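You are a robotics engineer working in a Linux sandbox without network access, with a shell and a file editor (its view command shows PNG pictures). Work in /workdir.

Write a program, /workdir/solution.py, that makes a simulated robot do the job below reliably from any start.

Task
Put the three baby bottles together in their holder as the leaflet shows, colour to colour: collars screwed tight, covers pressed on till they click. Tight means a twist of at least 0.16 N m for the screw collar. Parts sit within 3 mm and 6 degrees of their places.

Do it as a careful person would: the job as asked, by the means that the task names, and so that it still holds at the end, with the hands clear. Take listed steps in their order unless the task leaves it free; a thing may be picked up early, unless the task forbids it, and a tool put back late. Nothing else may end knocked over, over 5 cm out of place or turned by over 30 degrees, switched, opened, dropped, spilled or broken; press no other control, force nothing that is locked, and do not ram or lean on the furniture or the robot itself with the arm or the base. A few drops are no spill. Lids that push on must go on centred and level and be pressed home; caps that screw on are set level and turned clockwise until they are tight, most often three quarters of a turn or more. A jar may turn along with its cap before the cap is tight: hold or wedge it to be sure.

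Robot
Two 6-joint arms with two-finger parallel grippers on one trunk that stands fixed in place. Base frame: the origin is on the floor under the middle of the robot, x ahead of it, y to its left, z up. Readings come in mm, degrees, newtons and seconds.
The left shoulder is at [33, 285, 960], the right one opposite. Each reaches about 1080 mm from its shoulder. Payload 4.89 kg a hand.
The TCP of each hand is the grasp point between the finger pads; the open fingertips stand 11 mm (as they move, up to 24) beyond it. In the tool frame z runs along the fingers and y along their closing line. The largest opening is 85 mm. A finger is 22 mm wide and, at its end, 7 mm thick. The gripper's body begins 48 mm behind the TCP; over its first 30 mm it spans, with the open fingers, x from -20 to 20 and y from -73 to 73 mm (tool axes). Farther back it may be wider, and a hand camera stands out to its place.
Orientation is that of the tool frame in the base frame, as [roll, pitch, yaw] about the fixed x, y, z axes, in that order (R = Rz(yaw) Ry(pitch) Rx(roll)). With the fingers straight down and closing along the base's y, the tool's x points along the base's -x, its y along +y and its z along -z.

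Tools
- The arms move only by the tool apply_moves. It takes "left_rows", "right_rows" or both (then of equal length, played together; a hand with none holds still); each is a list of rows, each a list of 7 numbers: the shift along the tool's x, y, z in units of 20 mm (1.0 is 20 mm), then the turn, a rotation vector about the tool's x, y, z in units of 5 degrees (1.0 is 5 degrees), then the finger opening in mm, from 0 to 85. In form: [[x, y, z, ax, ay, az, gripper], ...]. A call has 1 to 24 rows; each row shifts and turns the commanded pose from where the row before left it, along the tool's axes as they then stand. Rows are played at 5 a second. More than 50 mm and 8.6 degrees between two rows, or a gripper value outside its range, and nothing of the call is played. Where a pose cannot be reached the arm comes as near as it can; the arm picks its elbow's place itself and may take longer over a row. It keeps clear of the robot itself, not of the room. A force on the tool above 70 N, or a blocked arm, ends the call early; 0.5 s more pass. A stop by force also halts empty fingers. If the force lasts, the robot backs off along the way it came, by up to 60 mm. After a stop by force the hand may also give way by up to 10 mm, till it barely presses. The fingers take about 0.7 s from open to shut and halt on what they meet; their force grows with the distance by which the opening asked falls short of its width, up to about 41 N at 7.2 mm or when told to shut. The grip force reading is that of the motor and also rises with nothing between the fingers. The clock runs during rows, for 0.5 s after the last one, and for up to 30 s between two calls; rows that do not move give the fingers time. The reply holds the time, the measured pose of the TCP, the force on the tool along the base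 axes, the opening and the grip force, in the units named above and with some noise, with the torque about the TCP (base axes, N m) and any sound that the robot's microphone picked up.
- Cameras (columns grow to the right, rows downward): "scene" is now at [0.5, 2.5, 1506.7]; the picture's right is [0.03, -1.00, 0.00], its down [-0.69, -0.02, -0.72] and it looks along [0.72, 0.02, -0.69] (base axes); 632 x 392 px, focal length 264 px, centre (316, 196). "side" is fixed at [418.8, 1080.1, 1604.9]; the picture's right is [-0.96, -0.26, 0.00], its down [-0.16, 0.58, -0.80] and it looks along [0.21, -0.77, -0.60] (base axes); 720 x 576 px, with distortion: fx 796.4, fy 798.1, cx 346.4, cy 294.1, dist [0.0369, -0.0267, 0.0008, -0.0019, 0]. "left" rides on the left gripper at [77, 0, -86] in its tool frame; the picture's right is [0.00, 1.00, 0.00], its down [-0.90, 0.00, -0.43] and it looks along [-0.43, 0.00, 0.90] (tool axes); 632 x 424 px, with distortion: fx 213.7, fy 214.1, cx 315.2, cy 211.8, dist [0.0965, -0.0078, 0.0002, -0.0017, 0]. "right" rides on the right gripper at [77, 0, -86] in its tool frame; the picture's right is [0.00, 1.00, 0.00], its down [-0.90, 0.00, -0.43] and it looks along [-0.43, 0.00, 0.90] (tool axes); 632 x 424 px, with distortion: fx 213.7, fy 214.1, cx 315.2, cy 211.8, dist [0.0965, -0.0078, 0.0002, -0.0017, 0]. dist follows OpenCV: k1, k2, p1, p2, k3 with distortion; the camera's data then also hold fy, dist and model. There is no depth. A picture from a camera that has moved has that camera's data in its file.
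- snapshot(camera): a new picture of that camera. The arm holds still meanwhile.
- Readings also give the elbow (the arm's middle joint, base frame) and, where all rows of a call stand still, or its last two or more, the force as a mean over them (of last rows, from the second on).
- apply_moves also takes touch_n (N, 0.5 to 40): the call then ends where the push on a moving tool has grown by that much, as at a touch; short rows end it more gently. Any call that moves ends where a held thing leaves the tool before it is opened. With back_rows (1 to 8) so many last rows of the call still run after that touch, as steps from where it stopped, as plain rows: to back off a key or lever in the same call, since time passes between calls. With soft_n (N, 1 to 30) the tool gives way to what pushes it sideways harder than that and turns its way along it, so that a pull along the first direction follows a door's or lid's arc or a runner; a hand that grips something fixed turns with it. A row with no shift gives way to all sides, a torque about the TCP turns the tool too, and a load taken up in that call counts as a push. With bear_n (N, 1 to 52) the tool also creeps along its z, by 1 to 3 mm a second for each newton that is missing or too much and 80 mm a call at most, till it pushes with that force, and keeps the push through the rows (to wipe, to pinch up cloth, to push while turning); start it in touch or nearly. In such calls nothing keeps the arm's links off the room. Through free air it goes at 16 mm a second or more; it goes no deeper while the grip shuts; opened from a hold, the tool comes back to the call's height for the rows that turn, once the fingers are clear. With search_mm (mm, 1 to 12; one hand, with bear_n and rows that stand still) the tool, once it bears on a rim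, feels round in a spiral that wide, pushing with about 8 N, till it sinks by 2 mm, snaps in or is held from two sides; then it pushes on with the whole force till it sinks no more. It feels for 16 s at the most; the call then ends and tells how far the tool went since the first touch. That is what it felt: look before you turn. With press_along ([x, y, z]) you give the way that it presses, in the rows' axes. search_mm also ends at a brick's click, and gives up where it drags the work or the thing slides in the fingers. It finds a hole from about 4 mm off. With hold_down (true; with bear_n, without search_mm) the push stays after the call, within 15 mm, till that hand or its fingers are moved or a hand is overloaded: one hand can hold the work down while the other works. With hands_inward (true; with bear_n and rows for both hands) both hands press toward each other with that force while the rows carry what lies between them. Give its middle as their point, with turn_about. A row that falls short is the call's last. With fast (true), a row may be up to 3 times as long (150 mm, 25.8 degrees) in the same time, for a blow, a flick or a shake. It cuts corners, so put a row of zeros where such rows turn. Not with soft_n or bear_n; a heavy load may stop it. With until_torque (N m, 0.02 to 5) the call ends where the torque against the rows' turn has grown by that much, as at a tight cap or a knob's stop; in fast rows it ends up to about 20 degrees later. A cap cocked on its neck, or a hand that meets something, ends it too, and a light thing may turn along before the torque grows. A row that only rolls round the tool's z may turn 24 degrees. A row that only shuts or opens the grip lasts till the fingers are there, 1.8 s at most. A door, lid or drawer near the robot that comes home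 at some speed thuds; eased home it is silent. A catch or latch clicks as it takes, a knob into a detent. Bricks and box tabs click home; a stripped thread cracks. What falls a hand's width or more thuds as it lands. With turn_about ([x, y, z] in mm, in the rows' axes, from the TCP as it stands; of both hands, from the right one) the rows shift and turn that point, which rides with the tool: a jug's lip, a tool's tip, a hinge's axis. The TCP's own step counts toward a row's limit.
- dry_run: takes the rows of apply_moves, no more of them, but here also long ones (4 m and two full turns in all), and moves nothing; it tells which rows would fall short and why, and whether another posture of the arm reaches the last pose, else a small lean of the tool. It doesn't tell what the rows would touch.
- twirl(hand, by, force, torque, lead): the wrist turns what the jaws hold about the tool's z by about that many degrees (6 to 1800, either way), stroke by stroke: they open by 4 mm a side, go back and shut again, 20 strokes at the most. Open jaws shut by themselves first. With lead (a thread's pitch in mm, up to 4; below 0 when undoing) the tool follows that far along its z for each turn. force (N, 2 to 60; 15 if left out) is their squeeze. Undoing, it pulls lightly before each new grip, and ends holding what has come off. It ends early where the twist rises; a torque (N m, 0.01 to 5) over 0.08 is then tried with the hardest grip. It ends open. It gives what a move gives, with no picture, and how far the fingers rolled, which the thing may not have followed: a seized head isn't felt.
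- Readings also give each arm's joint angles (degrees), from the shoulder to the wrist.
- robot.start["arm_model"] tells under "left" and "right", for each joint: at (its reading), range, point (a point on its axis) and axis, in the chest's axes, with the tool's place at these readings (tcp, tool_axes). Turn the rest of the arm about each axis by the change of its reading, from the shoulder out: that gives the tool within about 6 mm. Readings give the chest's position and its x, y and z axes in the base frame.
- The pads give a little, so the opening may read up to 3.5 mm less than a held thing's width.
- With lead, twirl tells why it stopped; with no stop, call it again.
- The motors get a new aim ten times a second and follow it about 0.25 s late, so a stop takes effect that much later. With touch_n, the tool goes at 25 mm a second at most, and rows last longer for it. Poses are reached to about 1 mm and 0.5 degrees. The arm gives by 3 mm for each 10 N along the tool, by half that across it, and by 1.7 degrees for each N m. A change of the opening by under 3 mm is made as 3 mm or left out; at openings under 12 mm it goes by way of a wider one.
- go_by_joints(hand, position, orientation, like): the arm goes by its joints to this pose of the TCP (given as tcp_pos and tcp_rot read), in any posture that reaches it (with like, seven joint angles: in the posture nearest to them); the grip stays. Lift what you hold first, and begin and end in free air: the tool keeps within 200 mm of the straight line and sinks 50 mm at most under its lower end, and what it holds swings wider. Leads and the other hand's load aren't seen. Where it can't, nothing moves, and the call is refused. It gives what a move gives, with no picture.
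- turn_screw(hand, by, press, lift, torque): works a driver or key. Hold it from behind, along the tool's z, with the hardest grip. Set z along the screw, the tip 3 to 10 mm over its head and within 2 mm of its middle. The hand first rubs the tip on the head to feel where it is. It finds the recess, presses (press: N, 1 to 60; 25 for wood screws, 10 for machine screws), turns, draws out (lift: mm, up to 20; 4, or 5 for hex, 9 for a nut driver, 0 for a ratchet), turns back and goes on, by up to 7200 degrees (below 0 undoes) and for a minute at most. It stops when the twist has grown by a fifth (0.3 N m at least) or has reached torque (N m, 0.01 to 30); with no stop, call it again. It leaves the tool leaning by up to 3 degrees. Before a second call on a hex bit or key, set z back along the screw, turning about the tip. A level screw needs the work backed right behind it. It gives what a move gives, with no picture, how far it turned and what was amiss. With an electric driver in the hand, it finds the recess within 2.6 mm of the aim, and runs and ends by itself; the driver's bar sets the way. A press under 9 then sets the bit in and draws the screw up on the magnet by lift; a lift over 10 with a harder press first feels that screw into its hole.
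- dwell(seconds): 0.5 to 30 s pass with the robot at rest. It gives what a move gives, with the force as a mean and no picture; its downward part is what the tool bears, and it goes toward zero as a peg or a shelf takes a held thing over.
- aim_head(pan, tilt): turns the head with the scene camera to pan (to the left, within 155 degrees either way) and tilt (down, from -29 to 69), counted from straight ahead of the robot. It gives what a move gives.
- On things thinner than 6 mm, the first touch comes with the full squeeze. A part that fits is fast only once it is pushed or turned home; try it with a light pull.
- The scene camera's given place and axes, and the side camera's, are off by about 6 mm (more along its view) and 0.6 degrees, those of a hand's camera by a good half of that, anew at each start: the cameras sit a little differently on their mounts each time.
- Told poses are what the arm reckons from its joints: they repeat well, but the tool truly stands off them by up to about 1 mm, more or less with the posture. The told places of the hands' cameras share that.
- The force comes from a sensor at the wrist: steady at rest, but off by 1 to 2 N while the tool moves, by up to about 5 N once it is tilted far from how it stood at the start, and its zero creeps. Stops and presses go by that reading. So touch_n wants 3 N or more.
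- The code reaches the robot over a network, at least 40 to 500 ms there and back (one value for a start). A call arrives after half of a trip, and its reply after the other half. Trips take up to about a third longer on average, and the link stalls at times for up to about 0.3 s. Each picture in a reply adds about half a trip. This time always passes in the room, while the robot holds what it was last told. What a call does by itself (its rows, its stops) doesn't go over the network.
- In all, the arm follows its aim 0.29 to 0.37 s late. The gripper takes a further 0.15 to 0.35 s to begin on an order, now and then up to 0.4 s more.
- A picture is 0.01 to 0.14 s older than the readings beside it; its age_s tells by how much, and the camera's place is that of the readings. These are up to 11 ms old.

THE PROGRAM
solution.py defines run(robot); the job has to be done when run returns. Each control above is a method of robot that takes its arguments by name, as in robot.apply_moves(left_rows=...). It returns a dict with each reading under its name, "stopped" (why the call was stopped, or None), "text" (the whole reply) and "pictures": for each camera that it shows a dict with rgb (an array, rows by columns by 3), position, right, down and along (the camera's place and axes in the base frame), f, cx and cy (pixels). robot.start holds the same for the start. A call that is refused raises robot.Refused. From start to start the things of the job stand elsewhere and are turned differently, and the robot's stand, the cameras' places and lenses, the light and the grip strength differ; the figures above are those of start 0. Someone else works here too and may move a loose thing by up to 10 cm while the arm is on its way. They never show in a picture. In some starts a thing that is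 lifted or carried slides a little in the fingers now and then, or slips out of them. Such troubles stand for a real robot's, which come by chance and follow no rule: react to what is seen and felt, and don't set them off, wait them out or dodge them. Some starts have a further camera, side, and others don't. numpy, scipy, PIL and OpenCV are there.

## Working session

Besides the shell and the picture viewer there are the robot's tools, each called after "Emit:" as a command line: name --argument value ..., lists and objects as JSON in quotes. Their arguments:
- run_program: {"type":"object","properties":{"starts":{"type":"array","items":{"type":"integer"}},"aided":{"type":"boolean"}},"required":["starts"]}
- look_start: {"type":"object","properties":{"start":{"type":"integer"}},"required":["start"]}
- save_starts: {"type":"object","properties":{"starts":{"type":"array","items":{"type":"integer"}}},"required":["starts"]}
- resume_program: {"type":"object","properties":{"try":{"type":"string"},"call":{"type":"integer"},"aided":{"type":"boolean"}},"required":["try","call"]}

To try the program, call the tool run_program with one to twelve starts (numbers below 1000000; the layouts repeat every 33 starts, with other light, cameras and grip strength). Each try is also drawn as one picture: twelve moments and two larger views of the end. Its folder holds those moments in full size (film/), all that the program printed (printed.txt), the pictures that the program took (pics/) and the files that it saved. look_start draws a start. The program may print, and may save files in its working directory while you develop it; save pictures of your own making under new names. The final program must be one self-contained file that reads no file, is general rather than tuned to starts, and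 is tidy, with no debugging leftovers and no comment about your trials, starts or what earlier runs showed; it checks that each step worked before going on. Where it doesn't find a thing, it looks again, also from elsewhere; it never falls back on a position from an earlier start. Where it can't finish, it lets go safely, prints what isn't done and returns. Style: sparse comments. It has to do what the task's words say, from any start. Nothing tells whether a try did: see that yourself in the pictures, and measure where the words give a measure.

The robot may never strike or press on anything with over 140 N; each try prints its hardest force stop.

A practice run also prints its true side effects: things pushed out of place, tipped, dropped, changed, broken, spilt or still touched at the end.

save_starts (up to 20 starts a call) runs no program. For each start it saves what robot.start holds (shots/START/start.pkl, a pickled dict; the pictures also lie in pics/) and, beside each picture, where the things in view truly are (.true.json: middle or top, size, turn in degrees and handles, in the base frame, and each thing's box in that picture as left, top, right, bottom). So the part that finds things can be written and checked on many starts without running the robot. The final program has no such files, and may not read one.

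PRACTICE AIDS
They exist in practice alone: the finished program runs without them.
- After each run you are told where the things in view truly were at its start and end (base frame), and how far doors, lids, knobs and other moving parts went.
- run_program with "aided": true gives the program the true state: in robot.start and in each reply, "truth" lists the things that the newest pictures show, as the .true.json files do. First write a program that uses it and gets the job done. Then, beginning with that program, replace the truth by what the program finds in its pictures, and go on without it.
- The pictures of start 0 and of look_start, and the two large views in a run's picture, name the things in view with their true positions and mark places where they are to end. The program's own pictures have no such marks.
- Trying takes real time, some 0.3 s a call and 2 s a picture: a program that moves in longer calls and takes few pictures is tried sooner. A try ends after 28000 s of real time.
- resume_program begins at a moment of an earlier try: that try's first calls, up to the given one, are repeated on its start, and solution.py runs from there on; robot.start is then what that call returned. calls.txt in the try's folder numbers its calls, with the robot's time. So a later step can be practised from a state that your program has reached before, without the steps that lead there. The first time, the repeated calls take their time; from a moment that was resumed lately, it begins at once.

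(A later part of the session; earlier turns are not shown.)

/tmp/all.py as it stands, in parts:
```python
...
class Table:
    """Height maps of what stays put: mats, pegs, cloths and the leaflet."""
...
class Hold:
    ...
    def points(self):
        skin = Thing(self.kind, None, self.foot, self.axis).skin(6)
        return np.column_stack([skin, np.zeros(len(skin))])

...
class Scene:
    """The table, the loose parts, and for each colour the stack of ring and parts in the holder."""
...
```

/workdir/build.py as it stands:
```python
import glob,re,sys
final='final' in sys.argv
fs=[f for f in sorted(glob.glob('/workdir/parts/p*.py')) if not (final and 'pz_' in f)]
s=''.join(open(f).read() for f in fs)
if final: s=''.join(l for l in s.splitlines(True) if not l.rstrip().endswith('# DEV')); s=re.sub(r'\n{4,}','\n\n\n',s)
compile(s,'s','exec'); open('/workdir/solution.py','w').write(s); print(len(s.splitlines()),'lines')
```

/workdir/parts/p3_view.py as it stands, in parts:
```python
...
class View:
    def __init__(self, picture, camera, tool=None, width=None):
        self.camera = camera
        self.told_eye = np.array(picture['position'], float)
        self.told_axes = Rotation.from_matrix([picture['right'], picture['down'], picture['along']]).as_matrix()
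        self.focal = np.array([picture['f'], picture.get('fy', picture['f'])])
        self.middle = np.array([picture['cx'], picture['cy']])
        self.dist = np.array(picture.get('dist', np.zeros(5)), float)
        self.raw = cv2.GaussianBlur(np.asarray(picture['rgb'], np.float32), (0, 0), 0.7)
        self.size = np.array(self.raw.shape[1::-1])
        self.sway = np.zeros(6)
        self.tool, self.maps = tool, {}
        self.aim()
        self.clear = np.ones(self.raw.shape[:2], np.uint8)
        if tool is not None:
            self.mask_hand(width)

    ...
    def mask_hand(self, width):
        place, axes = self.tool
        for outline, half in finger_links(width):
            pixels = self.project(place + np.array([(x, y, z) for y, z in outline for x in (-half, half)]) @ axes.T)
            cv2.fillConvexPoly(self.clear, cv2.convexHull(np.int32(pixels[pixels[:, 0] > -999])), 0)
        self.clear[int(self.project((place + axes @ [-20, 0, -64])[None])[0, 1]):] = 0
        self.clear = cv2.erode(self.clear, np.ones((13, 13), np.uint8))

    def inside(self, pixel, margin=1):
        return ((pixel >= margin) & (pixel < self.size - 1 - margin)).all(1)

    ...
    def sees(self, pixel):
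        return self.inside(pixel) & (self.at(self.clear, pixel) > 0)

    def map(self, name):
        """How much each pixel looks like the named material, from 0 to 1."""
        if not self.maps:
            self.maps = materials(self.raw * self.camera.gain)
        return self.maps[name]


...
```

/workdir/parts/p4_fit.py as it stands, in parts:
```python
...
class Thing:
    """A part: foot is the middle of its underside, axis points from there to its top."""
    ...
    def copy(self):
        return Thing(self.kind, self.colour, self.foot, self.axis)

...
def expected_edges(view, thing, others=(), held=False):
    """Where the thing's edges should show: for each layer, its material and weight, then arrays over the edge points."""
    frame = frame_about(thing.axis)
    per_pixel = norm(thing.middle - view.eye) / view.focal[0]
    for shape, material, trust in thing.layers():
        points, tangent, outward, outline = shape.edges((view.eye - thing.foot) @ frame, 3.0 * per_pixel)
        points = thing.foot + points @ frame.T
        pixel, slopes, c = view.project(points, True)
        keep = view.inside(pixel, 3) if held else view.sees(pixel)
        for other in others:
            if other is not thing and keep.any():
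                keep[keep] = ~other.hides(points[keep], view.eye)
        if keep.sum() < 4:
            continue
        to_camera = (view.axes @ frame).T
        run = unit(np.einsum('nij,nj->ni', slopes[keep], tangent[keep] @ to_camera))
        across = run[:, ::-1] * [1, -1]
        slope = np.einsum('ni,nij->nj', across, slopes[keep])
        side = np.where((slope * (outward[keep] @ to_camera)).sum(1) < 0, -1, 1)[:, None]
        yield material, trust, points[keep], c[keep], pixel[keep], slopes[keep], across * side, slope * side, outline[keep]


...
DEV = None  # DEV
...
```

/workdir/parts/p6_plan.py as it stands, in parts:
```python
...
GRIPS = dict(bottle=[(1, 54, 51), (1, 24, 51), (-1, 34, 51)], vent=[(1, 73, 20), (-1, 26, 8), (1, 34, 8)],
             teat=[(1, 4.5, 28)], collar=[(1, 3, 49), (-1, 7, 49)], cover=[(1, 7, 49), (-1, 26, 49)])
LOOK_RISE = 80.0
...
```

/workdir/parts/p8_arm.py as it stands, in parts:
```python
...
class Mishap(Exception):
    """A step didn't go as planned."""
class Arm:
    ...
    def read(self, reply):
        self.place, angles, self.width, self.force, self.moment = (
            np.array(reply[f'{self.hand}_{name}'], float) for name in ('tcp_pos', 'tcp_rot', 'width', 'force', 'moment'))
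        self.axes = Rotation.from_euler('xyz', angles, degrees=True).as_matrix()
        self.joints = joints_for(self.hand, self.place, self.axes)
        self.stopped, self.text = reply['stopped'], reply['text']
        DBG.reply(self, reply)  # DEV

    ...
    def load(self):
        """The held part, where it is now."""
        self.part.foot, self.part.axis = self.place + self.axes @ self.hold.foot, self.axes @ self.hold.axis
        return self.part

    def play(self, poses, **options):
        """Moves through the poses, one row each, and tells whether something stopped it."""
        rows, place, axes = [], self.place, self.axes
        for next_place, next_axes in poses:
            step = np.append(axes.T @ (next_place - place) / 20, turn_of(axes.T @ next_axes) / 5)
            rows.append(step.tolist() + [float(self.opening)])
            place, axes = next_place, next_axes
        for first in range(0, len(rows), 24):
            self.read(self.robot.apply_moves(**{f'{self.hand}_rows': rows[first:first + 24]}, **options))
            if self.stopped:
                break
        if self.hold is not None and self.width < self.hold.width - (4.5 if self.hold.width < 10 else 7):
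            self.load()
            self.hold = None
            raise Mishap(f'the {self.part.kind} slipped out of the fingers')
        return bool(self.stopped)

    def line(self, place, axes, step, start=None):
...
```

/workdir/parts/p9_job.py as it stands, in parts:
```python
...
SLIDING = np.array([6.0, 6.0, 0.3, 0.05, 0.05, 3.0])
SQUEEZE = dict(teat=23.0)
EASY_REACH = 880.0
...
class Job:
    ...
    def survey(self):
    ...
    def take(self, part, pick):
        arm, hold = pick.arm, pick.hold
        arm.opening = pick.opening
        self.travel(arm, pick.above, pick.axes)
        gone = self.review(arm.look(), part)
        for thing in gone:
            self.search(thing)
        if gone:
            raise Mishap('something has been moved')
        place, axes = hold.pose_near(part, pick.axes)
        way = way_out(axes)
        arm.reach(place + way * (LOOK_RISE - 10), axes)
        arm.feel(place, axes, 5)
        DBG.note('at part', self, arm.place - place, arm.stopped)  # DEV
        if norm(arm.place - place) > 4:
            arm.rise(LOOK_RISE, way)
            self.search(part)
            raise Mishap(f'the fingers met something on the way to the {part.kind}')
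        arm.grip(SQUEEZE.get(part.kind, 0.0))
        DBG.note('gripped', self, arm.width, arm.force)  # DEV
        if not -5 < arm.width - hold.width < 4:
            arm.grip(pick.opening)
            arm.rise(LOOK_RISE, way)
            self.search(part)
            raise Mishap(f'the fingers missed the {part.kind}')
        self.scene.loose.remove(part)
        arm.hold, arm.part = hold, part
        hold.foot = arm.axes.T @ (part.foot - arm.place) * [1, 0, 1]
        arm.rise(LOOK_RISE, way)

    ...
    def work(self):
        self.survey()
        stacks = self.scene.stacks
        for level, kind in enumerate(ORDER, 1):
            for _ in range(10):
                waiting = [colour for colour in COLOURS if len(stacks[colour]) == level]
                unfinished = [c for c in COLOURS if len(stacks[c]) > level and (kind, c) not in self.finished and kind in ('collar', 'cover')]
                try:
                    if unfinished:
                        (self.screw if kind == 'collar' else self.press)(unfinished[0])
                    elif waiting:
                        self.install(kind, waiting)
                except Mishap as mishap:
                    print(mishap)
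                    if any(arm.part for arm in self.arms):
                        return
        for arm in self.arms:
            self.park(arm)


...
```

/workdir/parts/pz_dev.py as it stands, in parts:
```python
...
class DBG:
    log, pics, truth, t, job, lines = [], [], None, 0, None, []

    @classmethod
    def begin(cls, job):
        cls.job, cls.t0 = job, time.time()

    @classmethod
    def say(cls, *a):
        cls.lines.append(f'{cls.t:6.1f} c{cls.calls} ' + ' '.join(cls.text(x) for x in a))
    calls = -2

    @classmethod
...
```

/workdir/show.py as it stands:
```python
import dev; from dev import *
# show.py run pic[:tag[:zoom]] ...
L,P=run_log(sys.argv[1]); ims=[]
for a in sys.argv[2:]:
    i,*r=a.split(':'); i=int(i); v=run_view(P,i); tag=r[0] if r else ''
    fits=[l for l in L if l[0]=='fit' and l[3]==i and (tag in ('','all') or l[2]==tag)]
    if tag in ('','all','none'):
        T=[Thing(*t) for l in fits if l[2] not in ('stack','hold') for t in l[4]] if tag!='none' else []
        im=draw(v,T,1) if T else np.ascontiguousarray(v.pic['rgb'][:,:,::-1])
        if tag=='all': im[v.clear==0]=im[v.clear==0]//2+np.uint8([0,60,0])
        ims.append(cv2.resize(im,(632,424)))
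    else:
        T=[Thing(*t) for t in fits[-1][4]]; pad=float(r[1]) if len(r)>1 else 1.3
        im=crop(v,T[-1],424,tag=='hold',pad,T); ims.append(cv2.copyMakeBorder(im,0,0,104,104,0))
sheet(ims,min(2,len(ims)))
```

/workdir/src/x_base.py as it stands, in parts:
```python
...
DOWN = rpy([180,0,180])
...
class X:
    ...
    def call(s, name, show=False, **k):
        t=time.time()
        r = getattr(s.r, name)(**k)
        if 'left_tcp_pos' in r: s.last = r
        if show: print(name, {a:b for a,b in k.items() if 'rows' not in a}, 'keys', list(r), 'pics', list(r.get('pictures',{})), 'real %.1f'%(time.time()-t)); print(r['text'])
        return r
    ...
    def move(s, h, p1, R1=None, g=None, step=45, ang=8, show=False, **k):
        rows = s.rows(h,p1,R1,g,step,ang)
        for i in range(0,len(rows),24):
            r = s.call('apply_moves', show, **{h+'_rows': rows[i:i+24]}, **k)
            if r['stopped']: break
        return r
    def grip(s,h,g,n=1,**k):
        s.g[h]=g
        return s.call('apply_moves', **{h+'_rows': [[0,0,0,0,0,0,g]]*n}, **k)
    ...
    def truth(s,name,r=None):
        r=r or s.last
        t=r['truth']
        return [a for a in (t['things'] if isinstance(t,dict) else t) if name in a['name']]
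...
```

View /workdir/v/a.png

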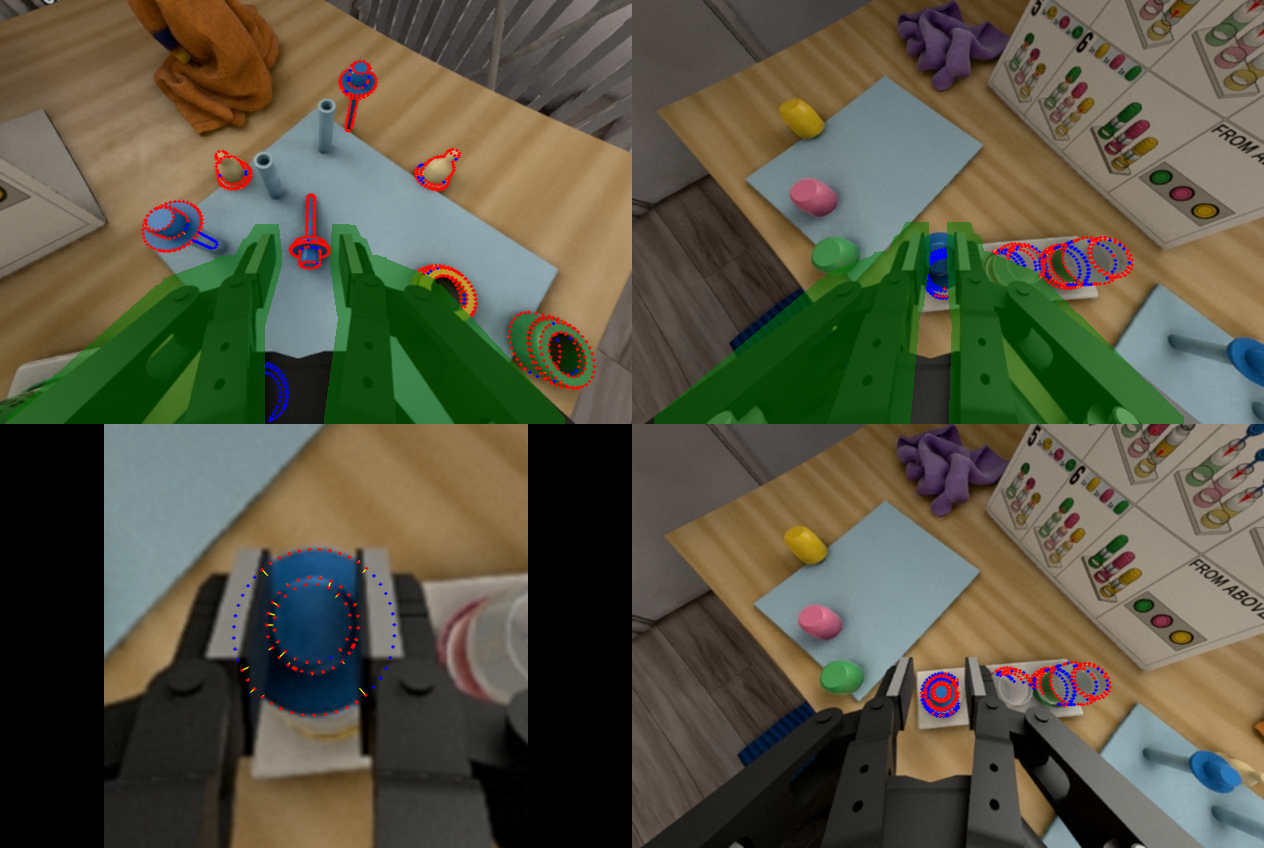

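```bash
cd /workdir; python - <<'E'
def sub(f,a,b):
    s=open(f).read(); assert a in s,(f,a); open(f,'w').write(s.replace(a,b))
sub('parts/p3_view.py',"place + axes @ [-20, 0, -64]","place + axes @ [20, 0, -50]")
sub('parts/p3_view.py',"self.tool, self.maps = tool, {}","self.tool, self.width, self.maps = tool, width, {}")
sub('parts/p3_view.py',"""    def map(self, name):""","""    def sees_held(self, pixel, points):
        x, y, _ = ((points - self.tool[0]) @ self.tool[1]).T
        return self.sees(pixel) | self.inside(pixel, 3) & ((abs(y) < self.width / 2 - 1) | (x > 13))

    def map(self, name):""")
sub('parts/p4_fit.py',"keep = view.inside(pixel, 3) if held else view.sees(pixel)","keep = view.sees_held(pixel, points) if held else view.sees(pixel)")
sub('parts/p8_arm.py',"""        if self.hold is not None and self.width < self.hold.width - (4.5 if self.hold.width < 10 else 7):
            self.load()
            self.hold = None
            raise Mishap(f'the {self.part.kind} slipped out of the fingers')
        return bool(self.stopped)
""","""        stopped = self.stopped
        if self.hold is not None and 'left the tool' in (stopped or ''):
            self.read(self.robot.dwell(seconds=1))
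        if self.hold is not None and self.width < self.opening + 1.5:
            self.load()
            self.hold = None
            raise Mishap(f'the {self.part.kind} slipped out of the fingers')
        return bool(stopped)
""")
sub('parts/p9_job.py',"SQUEEZE = dict(teat=23.0)","SQUEEZE = dict(teat=18.5)")
sub('parts/p9_job.py',"if not -5 < arm.width - hold.width < 4:","if not max(arm.opening + 1.5, 0.65 * hold.width) < arm.width < hold.width + 4:")
sub('parts/p9_job.py',"""        self.survey()
        stacks""","""        if not DBG.resume(self):  # DEV
         self.survey()
        stacks""")
sub('parts/p9_job.py',"""                try:
                    if unfinished""","""                DBG.checkpoint(self, unfinished or waiting)  # DEV
                try:
                    if unfinished""")
sub('parts/pz_dev.py',"""    @classmethod
    def end(cls):""","""    points, start = {}, None

    @classmethod
    def checkpoint(cls, job, busy):
        if not busy:
            return
        flat = lambda ts: [(t.kind, t.colour, t.foot.copy(), t.axis.copy()) for t in ts]
        if 'table' not in cls.points:
            cls.points['table'] = {k: (flat(v) if k == 'pegs' else np.float32(v) if isinstance(v, np.ndarray) else v) for k, v in vars(job.scene.table).items()}
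        cls.points[cls.calls] = dict(stacks={c: flat(s) for c, s in job.scene.stacks.items()}, loose=flat(job.scene.loose),
                                     cams=[(a.camera.mount, a.camera.gain, a.opening) for a in job.arms], missing=list(job.missing), finished=set(job.finished))
        cls.say('CHECKPOINT')

    @classmethod
    def resume(cls, job):
        if cls.start is None:
            return False
        saved = pickle.load(open(cls.start[0] + '/points.pkl', 'rb'))
        p = saved[cls.start[1]]
        cls.calls = cls.start[1]
        table = Table.__new__(Table)
        table.__dict__.update(saved['table'])
        table.pegs = [Thing(*t) for t in table.pegs]
        job.scene = Scene(table, [Thing(*t) for t in p['loose']])
        job.scene.stacks = {c: [Thing(*t) for t in s] for c, s in p['stacks'].items()}
        for a, c in zip(job.arms, p['cams']):
            a.camera.mount, a.camera.gain, a.opening = c
        job.missing, job.finished = p['missing'], p['finished']
        return True

    @classmethod
    def end(cls):
        import gzip
        pickle.dump(cls.points, open('points.pkl', 'wb'))""")
sub('build.py',"compile(s,","""if 'resume' in sys.argv: s+=f"\\nDBG.start = ({glob.glob('/workdir/runs/'+sys.argv[2]+'*')[0]!r}, {sys.argv[3]})\\n"
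compile(s,""")
E
python build.py; df -h /workdir | tail -1; du -sh runs/013_start10
```

```text
1607 lines
/dev/vda        252G  2.0G   80G   3% /
38M	runs/013_start10
```

Emit:
run_program --starts '[10]' --aided true

```text
start 10: the program ran to its end; ended at 325 s after 168 calls; force stops 0; side effects: bb teat is still touched; picture: runs/015_start10/film.png
truly, at the start (base frame, mm): bottle holder middle [728.0, 20.0, 755.0], turned 141.0 degrees; feeding bottle middle [751.0, 352.0, 799.0], turned 48.0 degrees; vent tube middle [820.0, -184.0, 794.0], turned -90.0 degrees; rubber teat middle [692.0, -132.0, 766.0], turned 123.0 degrees; feeding bottle middle [849.0, 227.0, 799.0], turned 180.0 degrees; vent tube middle [759.0, -264.0, 761.0], turned -138.0 degrees; rubber teat middle [697.0, -418.0, 764.0], turned 152.0 degrees; feeding bottle middle [580.0, 410.0, 799.0], turned 172.0 degrees; vent tube middle [820.0, -406.0, 782.0], turned 176.0 degrees; rubber teat middle [874.0, -253.0, 768.0], turned -85.0 degrees; screw collar middle [543.0, -324.0, 755.0], turned 120.0 degrees; teat cover middle [572.0, 205.0, 771.0], turned -122.0 degrees; screw collar middle [593.0, -171.0, 758.0], turned 14.0 degrees; teat cover middle [602.0, 303.0, 771.0], turned -15.0 degrees; screw collar middle [625.0, -301.0, 758.0], turned 12.0 degrees; teat cover middle [673.0, 445.0, 769.0], turned 76.0 degrees
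truly, at the end (base frame, mm): bottle holder middle [728.0, 20.0, 755.0], turned 141.0 degrees; feeding bottle middle [794.0, -35.0, 803.0], turned 33.0 degrees; vent tube middle [728.0, 21.0, 828.0], turned -64.0 degrees; rubber teat middle [727.0, 18.0, 919.0], turned 76.0 degrees; feeding bottle middle [728.0, 20.0, 803.0], turned 151.0 degrees; vent tube middle [794.0, -34.0, 828.0], turned 119.0 degrees; rubber teat middle [697.0, -418.0, 764.0], turned 152.0 degrees; feeding bottle middle [661.0, 74.0, 803.0], turned 113.0 degrees; vent tube middle [662.0, 74.0, 828.0], turned 171.0 degrees; rubber teat middle [874.0, -253.0, 768.0], turned -85.0 degrees; screw collar middle [543.0, -324.0, 755.0], turned 120.0 degrees; teat cover middle [572.0, 205.0, 771.0], turned -122.0 degrees; screw collar middle [593.0, -171.0, 758.0], turned 14.0 degrees; teat cover middle [602.0, 303.0, 771.0], turned -15.0 degrees; screw collar middle [625.0, -301.0, 758.0], turned 12.0 degrees; teat cover middle [673.0, 445.0, 769.0], turned 76.0 degrees
the teat would not go into place
```

```bash
cd /workdir; tail -32 runs/015_start10/trace.txt | cut -c1-170; grep -n "teat" runs/015_start10/trace.txt | grep -o " p[0-9]* hold " | tr -d '\n'
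```

```text
 249.0 c121 plan <blue vent [ 820.4 -407.5  782.5] t0 s0.79> right 0 0.37 0.61
 253.0 c123    p28 target blue vent s0.81/68 d [-0.4  0.4 -0. ] a0.5 err [-0.2 -1.3  0.5] tilt 0/0
 260.3 c127 at part [ 0.65 -0.4  -0.27] None
 261.8 c128 gripped 20.00 [ 0.6 -0.7  0.7]
 270.4 c133    p29 hold blue vent s0.51/76 d [-0.2 -0.1 -1.2] a1.6 err [ 1.2 -0.8  1.9] tilt 1/0
 270.4 c133    p29 holder yellow bottle s0.47/235 d [ 0.5 -1.  -0.1] a0.0 err [ 1.5 -0.8 -0.8] tilt 0/0
 270.4 c133    p29 stack yellow bottle s0.49/94 d [ 0. -0. -0.] a0.0 err [ 1.5 -0.8 -0.8] tilt 0/0
 278.9 c137 lowered [ 0.9 -0.3  2. ] stop21 touch [ 0.1 -0.1  1.8] 19.60
 282.8 c140    p30 holder blue vent s0.49/390 d [ 0.2 -0.  -0.1] a0.0 err [ 0.8 -0.9 -0.1] tilt 0/0
 282.8 c140    p30 stack blue vent s0.47/136 d [ 0.2 -0.2  0. ] a0.0 err [ 1.  -1.1 -0.1] tilt 0/0
 282.8 c140    p30 placed blue vent s0.86/56 d [ 0.1 -0.1 -0.1] a0.7 err [ 1.2 -1.4 -0.2] tilt 1/0
 282.8 c140 CHECKPOINT
 282.8 c140 plan <beige teat [ 692.4 -133.2  766.5] t24 s0.93> right 0 1.97 0.12
 286.0 c142    p31 target beige teat s1.03/98 d [-0.3  0.   0.4] a2.0 err [ 0.1 -1.3  1. ] tilt 22/25
 293.4 c146 at part [-0.08 -0.24 -0.24] None
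 295.9 c147 gripped 21.20 [-0.5 -0.7  0.2]
 301.4 c151    p32 hold beige teat s0.64/58 d [-0.5 -0.6  3.3] a15.4 err [-0.6  0.2 -3. ] tilt 15/1
 301.4 c151    p32 holder blue vent s0.55/593 d [-0.8  0.2 -0.2] a0.0 err [ 0.4 -2.1 -0.3] tilt 0/0
 301.4 c151    p32 stack blue vent s0.50/142 d [ 0.1  0.  -0. ] a0.0 err [ 0.5 -2.1 -0.3] tilt 0/0
 303.8 c153    p33 hold beige teat s0.70/56 d [-0.6  0.1  0.4] a0.3 err [ 1.2  1.2 -2.6] tilt 0/14
 303.8 c153    p33 holder blue vent s0.52/596 d [-0.3  0.2  0. ] a0.0 err [ 0.1 -1.9 -0.3] tilt 0/0
 303.8 c153    p33 stack blue vent s0.50/101 d [ 0.1  0.2 -0. ] a0.0 err [ 0.2 -1.8 -0.3] tilt 0/0
 309.8 c157 lowered [ 0.2 -0.1 12.5] stop8 touch  [ 0.9 -0.2  2.3] 21.20
 312.5 c160    p34 hold beige teat s0.70/58 d [ 0.2 -0.1  0.1] a0.2 err [ 1.2  1.2 -3. ] tilt 0/14
 312.5 c160    p34 holder blue vent s0.53/595 d [ 0.1  0.2 -0. ] a0.0 err [ 0.3 -1.6 -0.3] tilt 0/0
 312.5 c160    p34 stack blue vent s0.50/104 d [-0.1  0.  -0. ] a0.0 err [ 0.3 -1.6 -0.3] tilt 0/0
 316.3 c162 lowered [ 0.  -0.3  9.6] stop9 touch  [ 0.1  0.1 -0.7] 26.80
 319.0 c165    p35 hold beige teat s0.70/71 d [ 2.3  0.2 -4.2] a3.6 err [1.8 1.7 1.4] tilt 4/14
 319.0 c165    p35 holder blue vent s0.52/593 d [ 0.1 -0.1  0. ] a0.0 err [ 0.4 -1.6 -0.3] tilt 0/0
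 319.0 c165    p35 stack blue vent s0.45/103 d [ 0.1  0.2 -0. ] a0.0 err [ 0.4 -1.4 -0.3] tilt 0/0
 323.6 c167 lowered [ 0.2 -0.   3.5] stop13 touch [ 0.8 -0.2  2. ] 28.10
 325.1 c168 END real 198.80 cpu 39.13
 p32 hold  p33 hold  p34 hold  p35 hold 
```

```bash
cd /workdir; python show.py 015 32:hold:1.5 33:hold:1.5 35:hold:1.5 31:target:1.6
```

```text
(no output)
```

View /workdir/v/a.png

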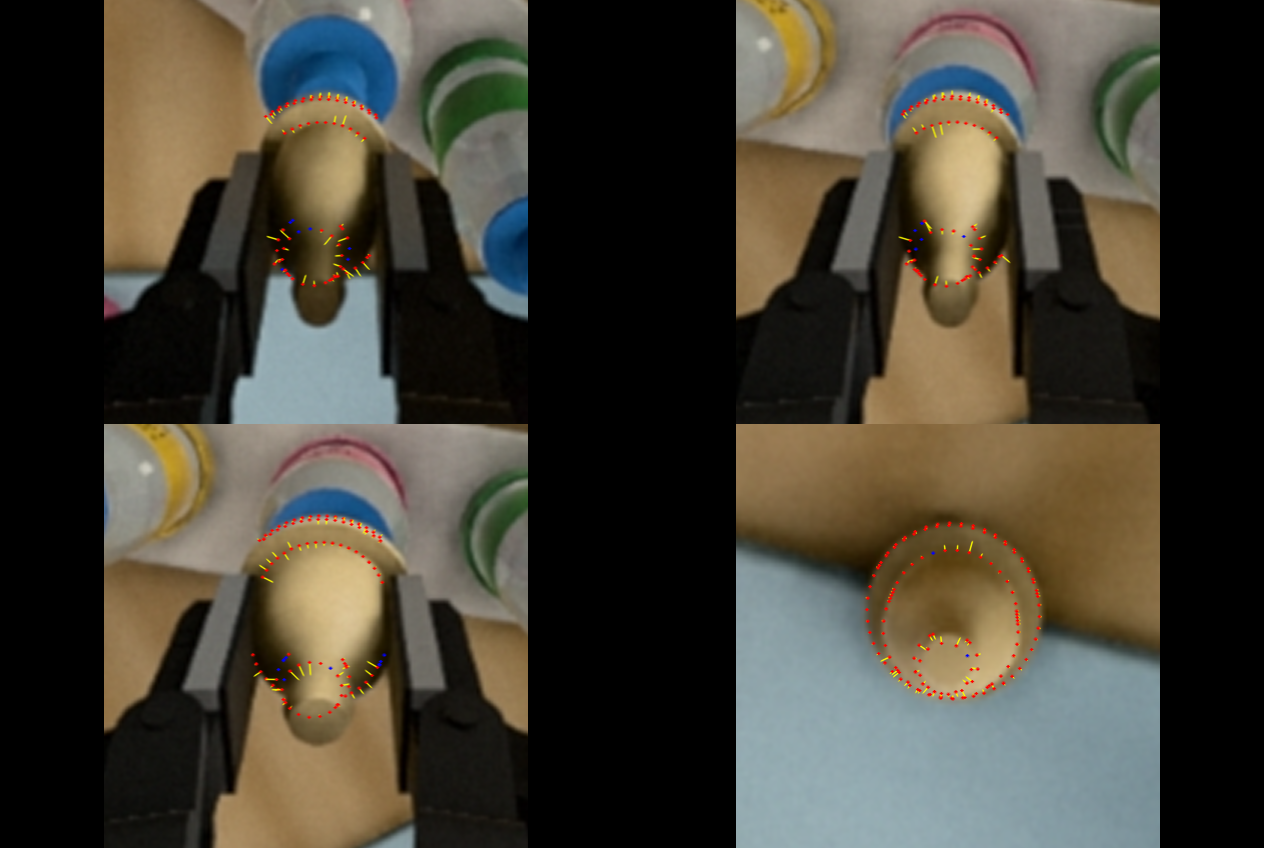

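```bash
cd /workdir; sed -i 's/teat=\[(1, 4.5, 28)\]/teat=[(1, 29.5, 11), (1, 4.5, 28)]/' parts/p6_plan.py; sed -i 's/SQUEEZE = dict(teat=18.5)/SQUEEZE = dict(teat=0)/' parts/p9_job.py; python build.py resume 015 140
```

```text
1609 lines
```

Emit:
resume_program --try "015_start10" --call 140 --aided true

```text
start 10: the program ran to its end; ended at 305 s after 15 calls; force stops 0; side effects: bb teat is still touched; picture: runs/016_start10/film.png
truly, at the start (base frame, mm): bottle holder middle [728.0, 20.0, 755.0], turned 141.0 degrees; feeding bottle middle [751.0, 352.0, 799.0], turned 48.0 degrees; vent tube middle [820.0, -184.0, 794.0], turned -90.0 degrees; rubber teat middle [692.0, -132.0, 766.0], turned 123.0 degrees; feeding bottle middle [849.0, 227.0, 799.0], turned 180.0 degrees; vent tube middle [759.0, -264.0, 761.0], turned -138.0 degrees; rubber teat middle [697.0, -418.0, 764.0], turned 152.0 degrees; feeding bottle middle [580.0, 410.0, 799.0], turned 172.0 degrees; vent tube middle [820.0, -406.0, 782.0], turned 176.0 degrees; rubber teat middle [874.0, -253.0, 768.0], turned -85.0 degrees; screw collar middle [543.0, -324.0, 755.0], turned 120.0 degrees; teat cover middle [572.0, 205.0, 771.0], turned -122.0 degrees; screw collar middle [593.0, -171.0, 758.0], turned 14.0 degrees; teat cover middle [602.0, 303.0, 771.0], turned -15.0 degrees; screw collar middle [625.0, -301.0, 758.0], turned 12.0 degrees; teat cover middle [673.0, 445.0, 769.0], turned 76.0 degrees
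truly, at the end (base frame, mm): bottle holder middle [728.0, 20.0, 755.0], turned 141.0 degrees; feeding bottle middle [794.0, -35.0, 803.0], turned 33.0 degrees; vent tube middle [728.0, 21.0, 828.0], turned -64.0 degrees; rubber teat middle [725.0, 18.0, 909.0], turned 65.0 degrees; feeding bottle middle [727.0, 20.0, 803.0], turned 150.0 degrees; vent tube middle [794.0, -34.0, 828.0], turned 119.0 degrees; rubber teat middle [697.0, -418.0, 764.0], turned 152.0 degrees; feeding bottle middle [661.0, 74.0, 803.0], turned 113.0 degrees; vent tube middle [662.0, 74.0, 828.0], turned 171.0 degrees; rubber teat middle [874.0, -253.0, 768.0], turned -85.0 degrees; screw collar middle [543.0, -324.0, 755.0], turned 120.0 degrees; teat cover middle [572.0, 205.0, 771.0], turned -122.0 degrees; screw collar middle [593.0, -171.0, 758.0], turned 14.0 degrees; teat cover middle [602.0, 303.0, 771.0], turned -15.0 degrees; screw collar middle [625.0, -301.0, 758.0], turned 12.0 degrees; teat cover middle [673.0, 445.0, 769.0], turned 76.0 degrees
the teat lies badly in the fingers
```

```bash
cd /workdir; grep -v " stack \| holder " runs/016_start10/trace.txt | cut -c1-150 | head -120
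```

```text
 282.9 c140 CHECKPOINT
 282.9 c140 plan <beige teat [ 692.4 -133.2  766.5] t24 s0.00> right 0 1.97 0.09
 286.0 c142    p0 review beige teat s0.41/38 d [-0.1 -0.2  0. ] a0.2 err [ 0.7 -1.5 -1. ] tilt 2/0
 286.0 c142    p0 target beige teat s1.09/86 d [-0.1  0.2  0.2] a1.6 err [ 0.3 -1.1  0.8] tilt 23/25
 293.4 c146 at part [ 0.37  0.35 -0.35] None
 294.9 c147 gripped 7.60 [ 0.  -1.1  0.5]
 300.6 c151    p1 hold beige teat s0.61/54 d [  0.1   0.2 -11.7] a15.7 err [ 0.2  0.4 11.6] tilt 16/2
 302.9 c153    p2 hold beige teat s0.47/58 d [6.4 0.2 2.6] a18.4 err [ 4.4  5.4 10.3] tilt 19/14
 305.1 c155    p3 hold beige teat s0.51/40 d [-5.5  0.3  7.3] a37.8 err [5.9 3.4 1.6] tilt 38/33
 305.1 c155 END real 12.93 cpu 2.27
```

```bash
cd /workdir; python show.py 016 1:hold:2.2 2:hold:2.2
```

```text
(no output)
```

View /workdir/v/a.png

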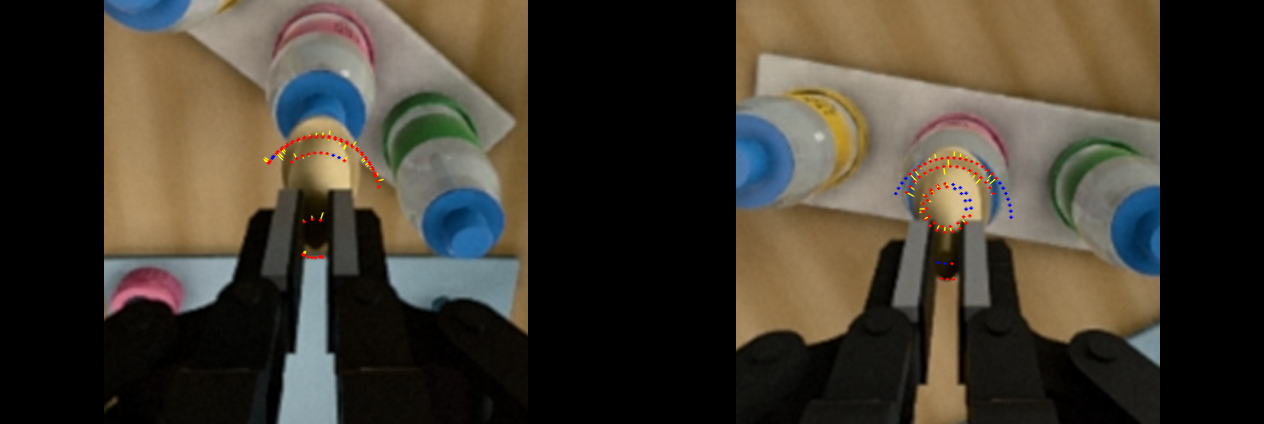

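```bash
cd /workdir; sed -i 's/teat=\[(1, 29.5, 11), (1, 4.5, 28)\]/teat=[(1, 4.5, 28)]/' parts/p6_plan.py; cat > /tmp/e.py <<'E'
def run(robot):
    x=X(robot); h='right'
    T=[t for t in x.truth('rubber',robot.start) if t['tilt']<3]
    O=[np.array(t['centre']) for t in robot.start['truth'] if 'rubber' not in t['name']]
    t=min(T,key=lambda t:t['centre'][0]); p=np.array(t['centre'])+[0,0,-20+28.4]; R=DOWN
    def z():
        r=x.call('snapshot',camera='scene'); t=min(x.truth('rubber',r),key=lambda a:np.linalg.norm(np.array(a['centre'][:2])-p[:2])); return t['centre'][2]
    x.move(h,[p[0],p[1],960],R,44); x.move(h,p+[0,0,30],R); x.move(h,p,R,step=8); x.move(h,p,R); z0=z(); out=''
    for seq in ([25.5],[25],[24.5],[24],[25],[29,25],[29,24],[27.5,24.5],[30,26,23],[24.5],[24]):
        for g in seq: x.grip(h,g)
        r=x.last; out+=f"\n{seq} w{r[h+'_width']} g{r[h+'_grasp_force']}{'!' if r['stopped'] else ''}"
        x.move(h,p+[0,0,8],R); x.grip(h,g,4); r=x.last; out+=f" > w{r[h+'_width']} g{r[h+'_grasp_force']}{'!' if r['stopped'] else ''} dz{z()-z0:.0f}"
        x.move(h,p,R); x.move(h,p,R); x.grip(h,44)
    print(out.replace('\n',' | '))
E
cat src/x_base.py /tmp/e.py > solution.py
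```

```text
(no output)
```

Emit:
run_program --starts '[0,1,2]' --aided true

```text
start 0: the program ran to its end; ended at 95 s after 87 calls; force stops 0; side effects: none; picture: runs/017_start0/film.png
truly, at the start (base frame, mm): bottle holder middle [812.0, 64.0, 755.0], turned 23.0 degrees; feeding bottle middle [889.0, 336.0, 799.0], turned -180.0 degrees; vent tube middle [739.0, -157.0, 756.0], turned -168.0 degrees; rubber teat middle [811.0, -168.0, 768.0], turned -153.0 degrees; feeding bottle middle [619.0, 246.0, 799.0], turned -159.0 degrees; vent tube middle [942.0, -209.0, 782.0], turned -106.0 degrees; rubber teat middle [585.0, -248.0, 760.0], turned 86.0 degrees; feeding bottle middle [867.0, 418.0, 799.0], turned -167.0 degrees; vent tube middle [935.0, -375.0, 782.0], turned 19.0 degrees; rubber teat middle [700.0, -395.0, 768.0], turned 100.0 degrees; screw collar middle [595.0, -326.0, 755.0], turned 162.0 degrees; teat cover middle [713.0, 200.0, 771.0], turned 167.0 degrees; screw collar middle [616.0, -148.0, 756.0], turned -114.0 degrees; teat cover middle [628.0, 410.0, 771.0], turned 92.0 degrees; screw collar middle [855.0, -432.0, 750.0], turned 104.0 degrees; teat cover middle [720.0, 335.0, 771.0], turned 61.0 degrees
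truly, at the end (base frame, mm): bottle holder middle [812.0, 64.0, 755.0], turned 23.0 degrees; feeding bottle middle [889.0, 336.0, 799.0], turned -180.0 degrees; vent tube middle [739.0, -157.0, 756.0], turned -168.0 degrees; rubber teat middle [811.0, -168.0, 768.0], turned -153.0 degrees; feeding bottle middle [619.0, 246.0, 799.0], turned -159.0 degrees; vent tube middle [942.0, -209.0, 782.0], turned -106.0 degrees; rubber teat middle [585.0, -248.0, 760.0], turned 78.0 degrees; feeding bottle middle [867.0, 418.0, 799.0], turned -167.0 degrees; vent tube middle [935.0, -375.0, 782.0], turned 19.0 degrees; rubber teat middle [700.0, -395.0, 768.0], turned 100.0 degrees; screw collar middle [595.0, -326.0, 755.0], turned 162.0 degrees; teat cover middle [713.0, 200.0, 771.0], turned 167.0 degrees; screw collar middle [616.0, -148.0, 756.0], turned -114.0 degrees; teat cover middle [628.0, 410.0, 771.0], turned 92.0 degrees; screw collar middle [855.0, -432.0, 750.0], turned 104.0 degrees; teat cover middle [720.0, 335.0, 771.0], turned 61.0 degrees
 | [25.5] w26.0 g2.1 > w26.0 g2.3 dz9 | [25] w25.6 g2.1 > w26.0 g2.6 dz7 | [24.5] w25.6 g2.8 > w25.6 g2.6 dz7 | [24] w24.4 g3.5 > w24.4 g3.9 dz9 | [25] w26.5 g3.4! > w26.0 g2.2 dz8 | [29, 25] w25.6 g2.3 > w25.6 g2.7 dz8 | [29, 24] w23.9 g4.6 > w23.9 g5.0 dz8 | [27.5, 24.5] w25.6 g2.3! > w25.6 g1.6 dz8 | [30, 26, 23] w23.2 g5.4 > w23.7 g5.7 dz8 | [24.5] w24.8 g3.3 > w25.2 g2.7 dz9 | [24] w24.8 g3.3 > w24.8 g3.3 dz8

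start 1: the program ran to its end; ended at 100 s after 87 calls; force stops 0; side effects: none; picture: runs/017_start1/film.png
truly, at the start (base frame, mm): bottle holder middle [729.0, 101.0, 755.0], turned -76.0 degrees; feeding bottle middle [740.0, 400.0, 799.0], turned -89.0 degrees; vent tube middle [658.0, -81.0, 757.0], turned -13.0 degrees; rubber teat middle [569.0, -99.0, 768.0], turned 54.0 degrees; feeding bottle middle [769.0, 300.0, 799.0], turned -31.0 degrees; vent tube middle [834.0, -344.0, 782.0], turned 114.0 degrees; rubber teat middle [854.0, -192.0, 760.0], turned -163.0 degrees; feeding bottle middle [751.0, 503.0, 799.0], turned -3.0 degrees; vent tube middle [739.0, -209.0, 761.0], turned 161.0 degrees; rubber teat middle [658.0, -262.0, 768.0], turned 21.0 degrees; screw collar middle [568.0, -385.0, 750.0], turned 111.0 degrees; teat cover middle [512.0, 252.0, 767.0], turned -146.0 degrees; screw collar middle [503.0, -105.0, 755.0], turned -90.0 degrees; teat cover middle [619.0, 387.0, 771.0], turned -153.0 degrees; screw collar middle [480.0, -304.0, 750.0], turned 97.0 degrees; teat cover middle [627.0, 495.0, 771.0], turned 118.0 degrees
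truly, at the end (base frame, mm): bottle holder middle [729.0, 101.0, 755.0], turned -76.0 degrees; feeding bottle middle [740.0, 400.0, 799.0], turned -89.0 degrees; vent tube middle [658.0, -81.0, 757.0], turned -13.0 degrees; rubber teat middle [570.0, -100.0, 768.0], turned 49.0 degrees; feeding bottle middle [769.0, 300.0, 799.0], turned -31.0 degrees; vent tube middle [834.0, -344.0, 782.0], turned 114.0 degrees; rubber teat middle [854.0, -192.0, 760.0], turned -163.0 degrees; feeding bottle middle [751.0, 503.0, 799.0], turned -3.0 degrees; vent tube middle [739.0, -209.0, 761.0], turned 161.0 degrees; rubber teat middle [658.0, -262.0, 768.0], turned 21.0 degrees; screw collar middle [568.0, -385.0, 750.0], turned 111.0 degrees; teat cover middle [512.0, 252.0, 767.0], turned -146.0 degrees; screw collar middle [503.0, -105.0, 755.0], turned -90.0 degrees; teat cover middle [619.0, 387.0, 771.0], turned -153.0 degrees; screw collar middle [480.0, -304.0, 750.0], turned 97.0 degrees; teat cover middle [627.0, 495.0, 771.0], turned 118.0 degrees
 | [25.5] w25.6 g3.0 > w25.6 g2.6 dz9 | [25] w34.8 g0.1! > w25.6 g2.3 dz8 | [24.5] w26.4 g4.6! > w25.6 g2.1 dz0 | [24] w25.2 g3.6 > w24.8 g2.9 dz9 | [25] w25.6 g2.4 > w25.6 g1.7 dz8 | [29, 25] w34.5 g0.9! > w25.6 g2.0 dz9 | [29, 24] w33.5 g1.3! > w26.8 g3.6! dz0 | [27.5, 24.5] w25.2 g2.2 > w25.2 g2.2 dz7 | [30, 26, 23] w23.1 g5.6! > w23.1 g6.9 dz7 | [24.5] w24.8 g3.6 > w24.8 g3.1 dz8 | [24] w34.1 g0.0! > w24.8 g3.5 dz8

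start 2: the program ran to its end; ended at 95 s after 87 calls; force stops 0; side effects: none; picture: runs/017_start2/film.png
truly, at the start (base frame, mm): bottle holder middle [797.0, 68.0, 755.0], turned 27.0 degrees; feeding bottle middle [773.0, 351.0, 799.0], turned -164.0 degrees; vent tube middle [898.0, -116.0, 759.0], turned 12.0 degrees; rubber teat middle [755.0, -118.0, 768.0], turned -136.0 degrees; feeding bottle middle [890.0, 272.0, 799.0], turned -168.0 degrees; vent tube middle [946.0, -267.0, 753.0], turned -165.0 degrees; rubber teat middle [730.0, -384.0, 760.0], turned -82.0 degrees; feeding bottle middle [853.0, 603.0, 766.0], turned -174.0 degrees; vent tube middle [829.0, -237.0, 761.0], turned -169.0 degrees; rubber teat middle [609.0, -313.0, 768.0], turned -33.0 degrees; screw collar middle [842.0, -383.0, 750.0], turned -59.0 degrees; teat cover middle [690.0, 260.0, 771.0], turned -74.0 degrees; screw collar middle [682.0, -98.0, 758.0], turned -113.0 degrees; teat cover middle [764.0, 473.0, 771.0], turned -16.0 degrees; screw collar middle [706.0, -242.0, 758.0], turned -91.0 degrees; teat cover middle [613.0, 493.0, 768.0], turned -43.0 degrees
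truly, at the end (base frame, mm): bottle holder middle [797.0, 68.0, 755.0], turned 27.0 degrees; feeding bottle middle [773.0, 351.0, 799.0], turned -164.0 degrees; vent tube middle [898.0, -116.0, 759.0], turned 12.0 degrees; rubber teat middle [755.0, -118.0, 768.0], turned -136.0 degrees; feeding bottle middle [890.0, 272.0, 799.0], turned -168.0 degrees; vent tube middle [946.0, -267.0, 753.0], turned -165.0 degrees; rubber teat middle [730.0, -384.0, 760.0], turned -82.0 degrees; feeding bottle middle [853.0, 603.0, 766.0], turned -174.0 degrees; vent tube middle [829.0, -237.0, 761.0], turned -169.0 degrees; rubber teat middle [595.0, -312.0, 765.0], turned -26.0 degrees; screw collar middle [842.0, -383.0, 750.0], turned -59.0 degrees; teat cover middle [690.0, 260.0, 771.0], turned -74.0 degrees; screw collar middle [682.0, -98.0, 758.0], turned -113.0 degrees; teat cover middle [764.0, 473.0, 771.0], turned -16.0 degrees; screw collar middle [706.0, -242.0, 758.0], turned -91.0 degrees; teat cover middle [613.0, 493.0, 768.0], turned -43.0 degrees
 | [25.5] w26.5 g1.9 > w26.5 g1.6 dz8 | [25] w26.1 g2.4 > w26.1 g2.4 dz6 | [24.5] w25.7 g2.4 > w25.7 g3.0 dz7 | [24] w27.3 g0.0 > w25.0 g3.7 dz7 | [25] w25.7 g2.7 > w25.7 g2.4 dz6 | [29, 25] w26.1 g2.5! > w26.1 g2.8 dz6 | [29, 24] w25.4 g3.9 > w25.4 g3.6 dz4 | [27.5, 24.5] w25.4 g3.0 > w25.4 g3.0 dz5 | [30, 26, 23] w24.6 g4.2 > w24.6 g4.5 dz4 | [24.5] w25.4 g3.0 > w25.4 g2.5 dz7 | [24] w25.4 g3.2 > w25.4 g3.6 dz5
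```

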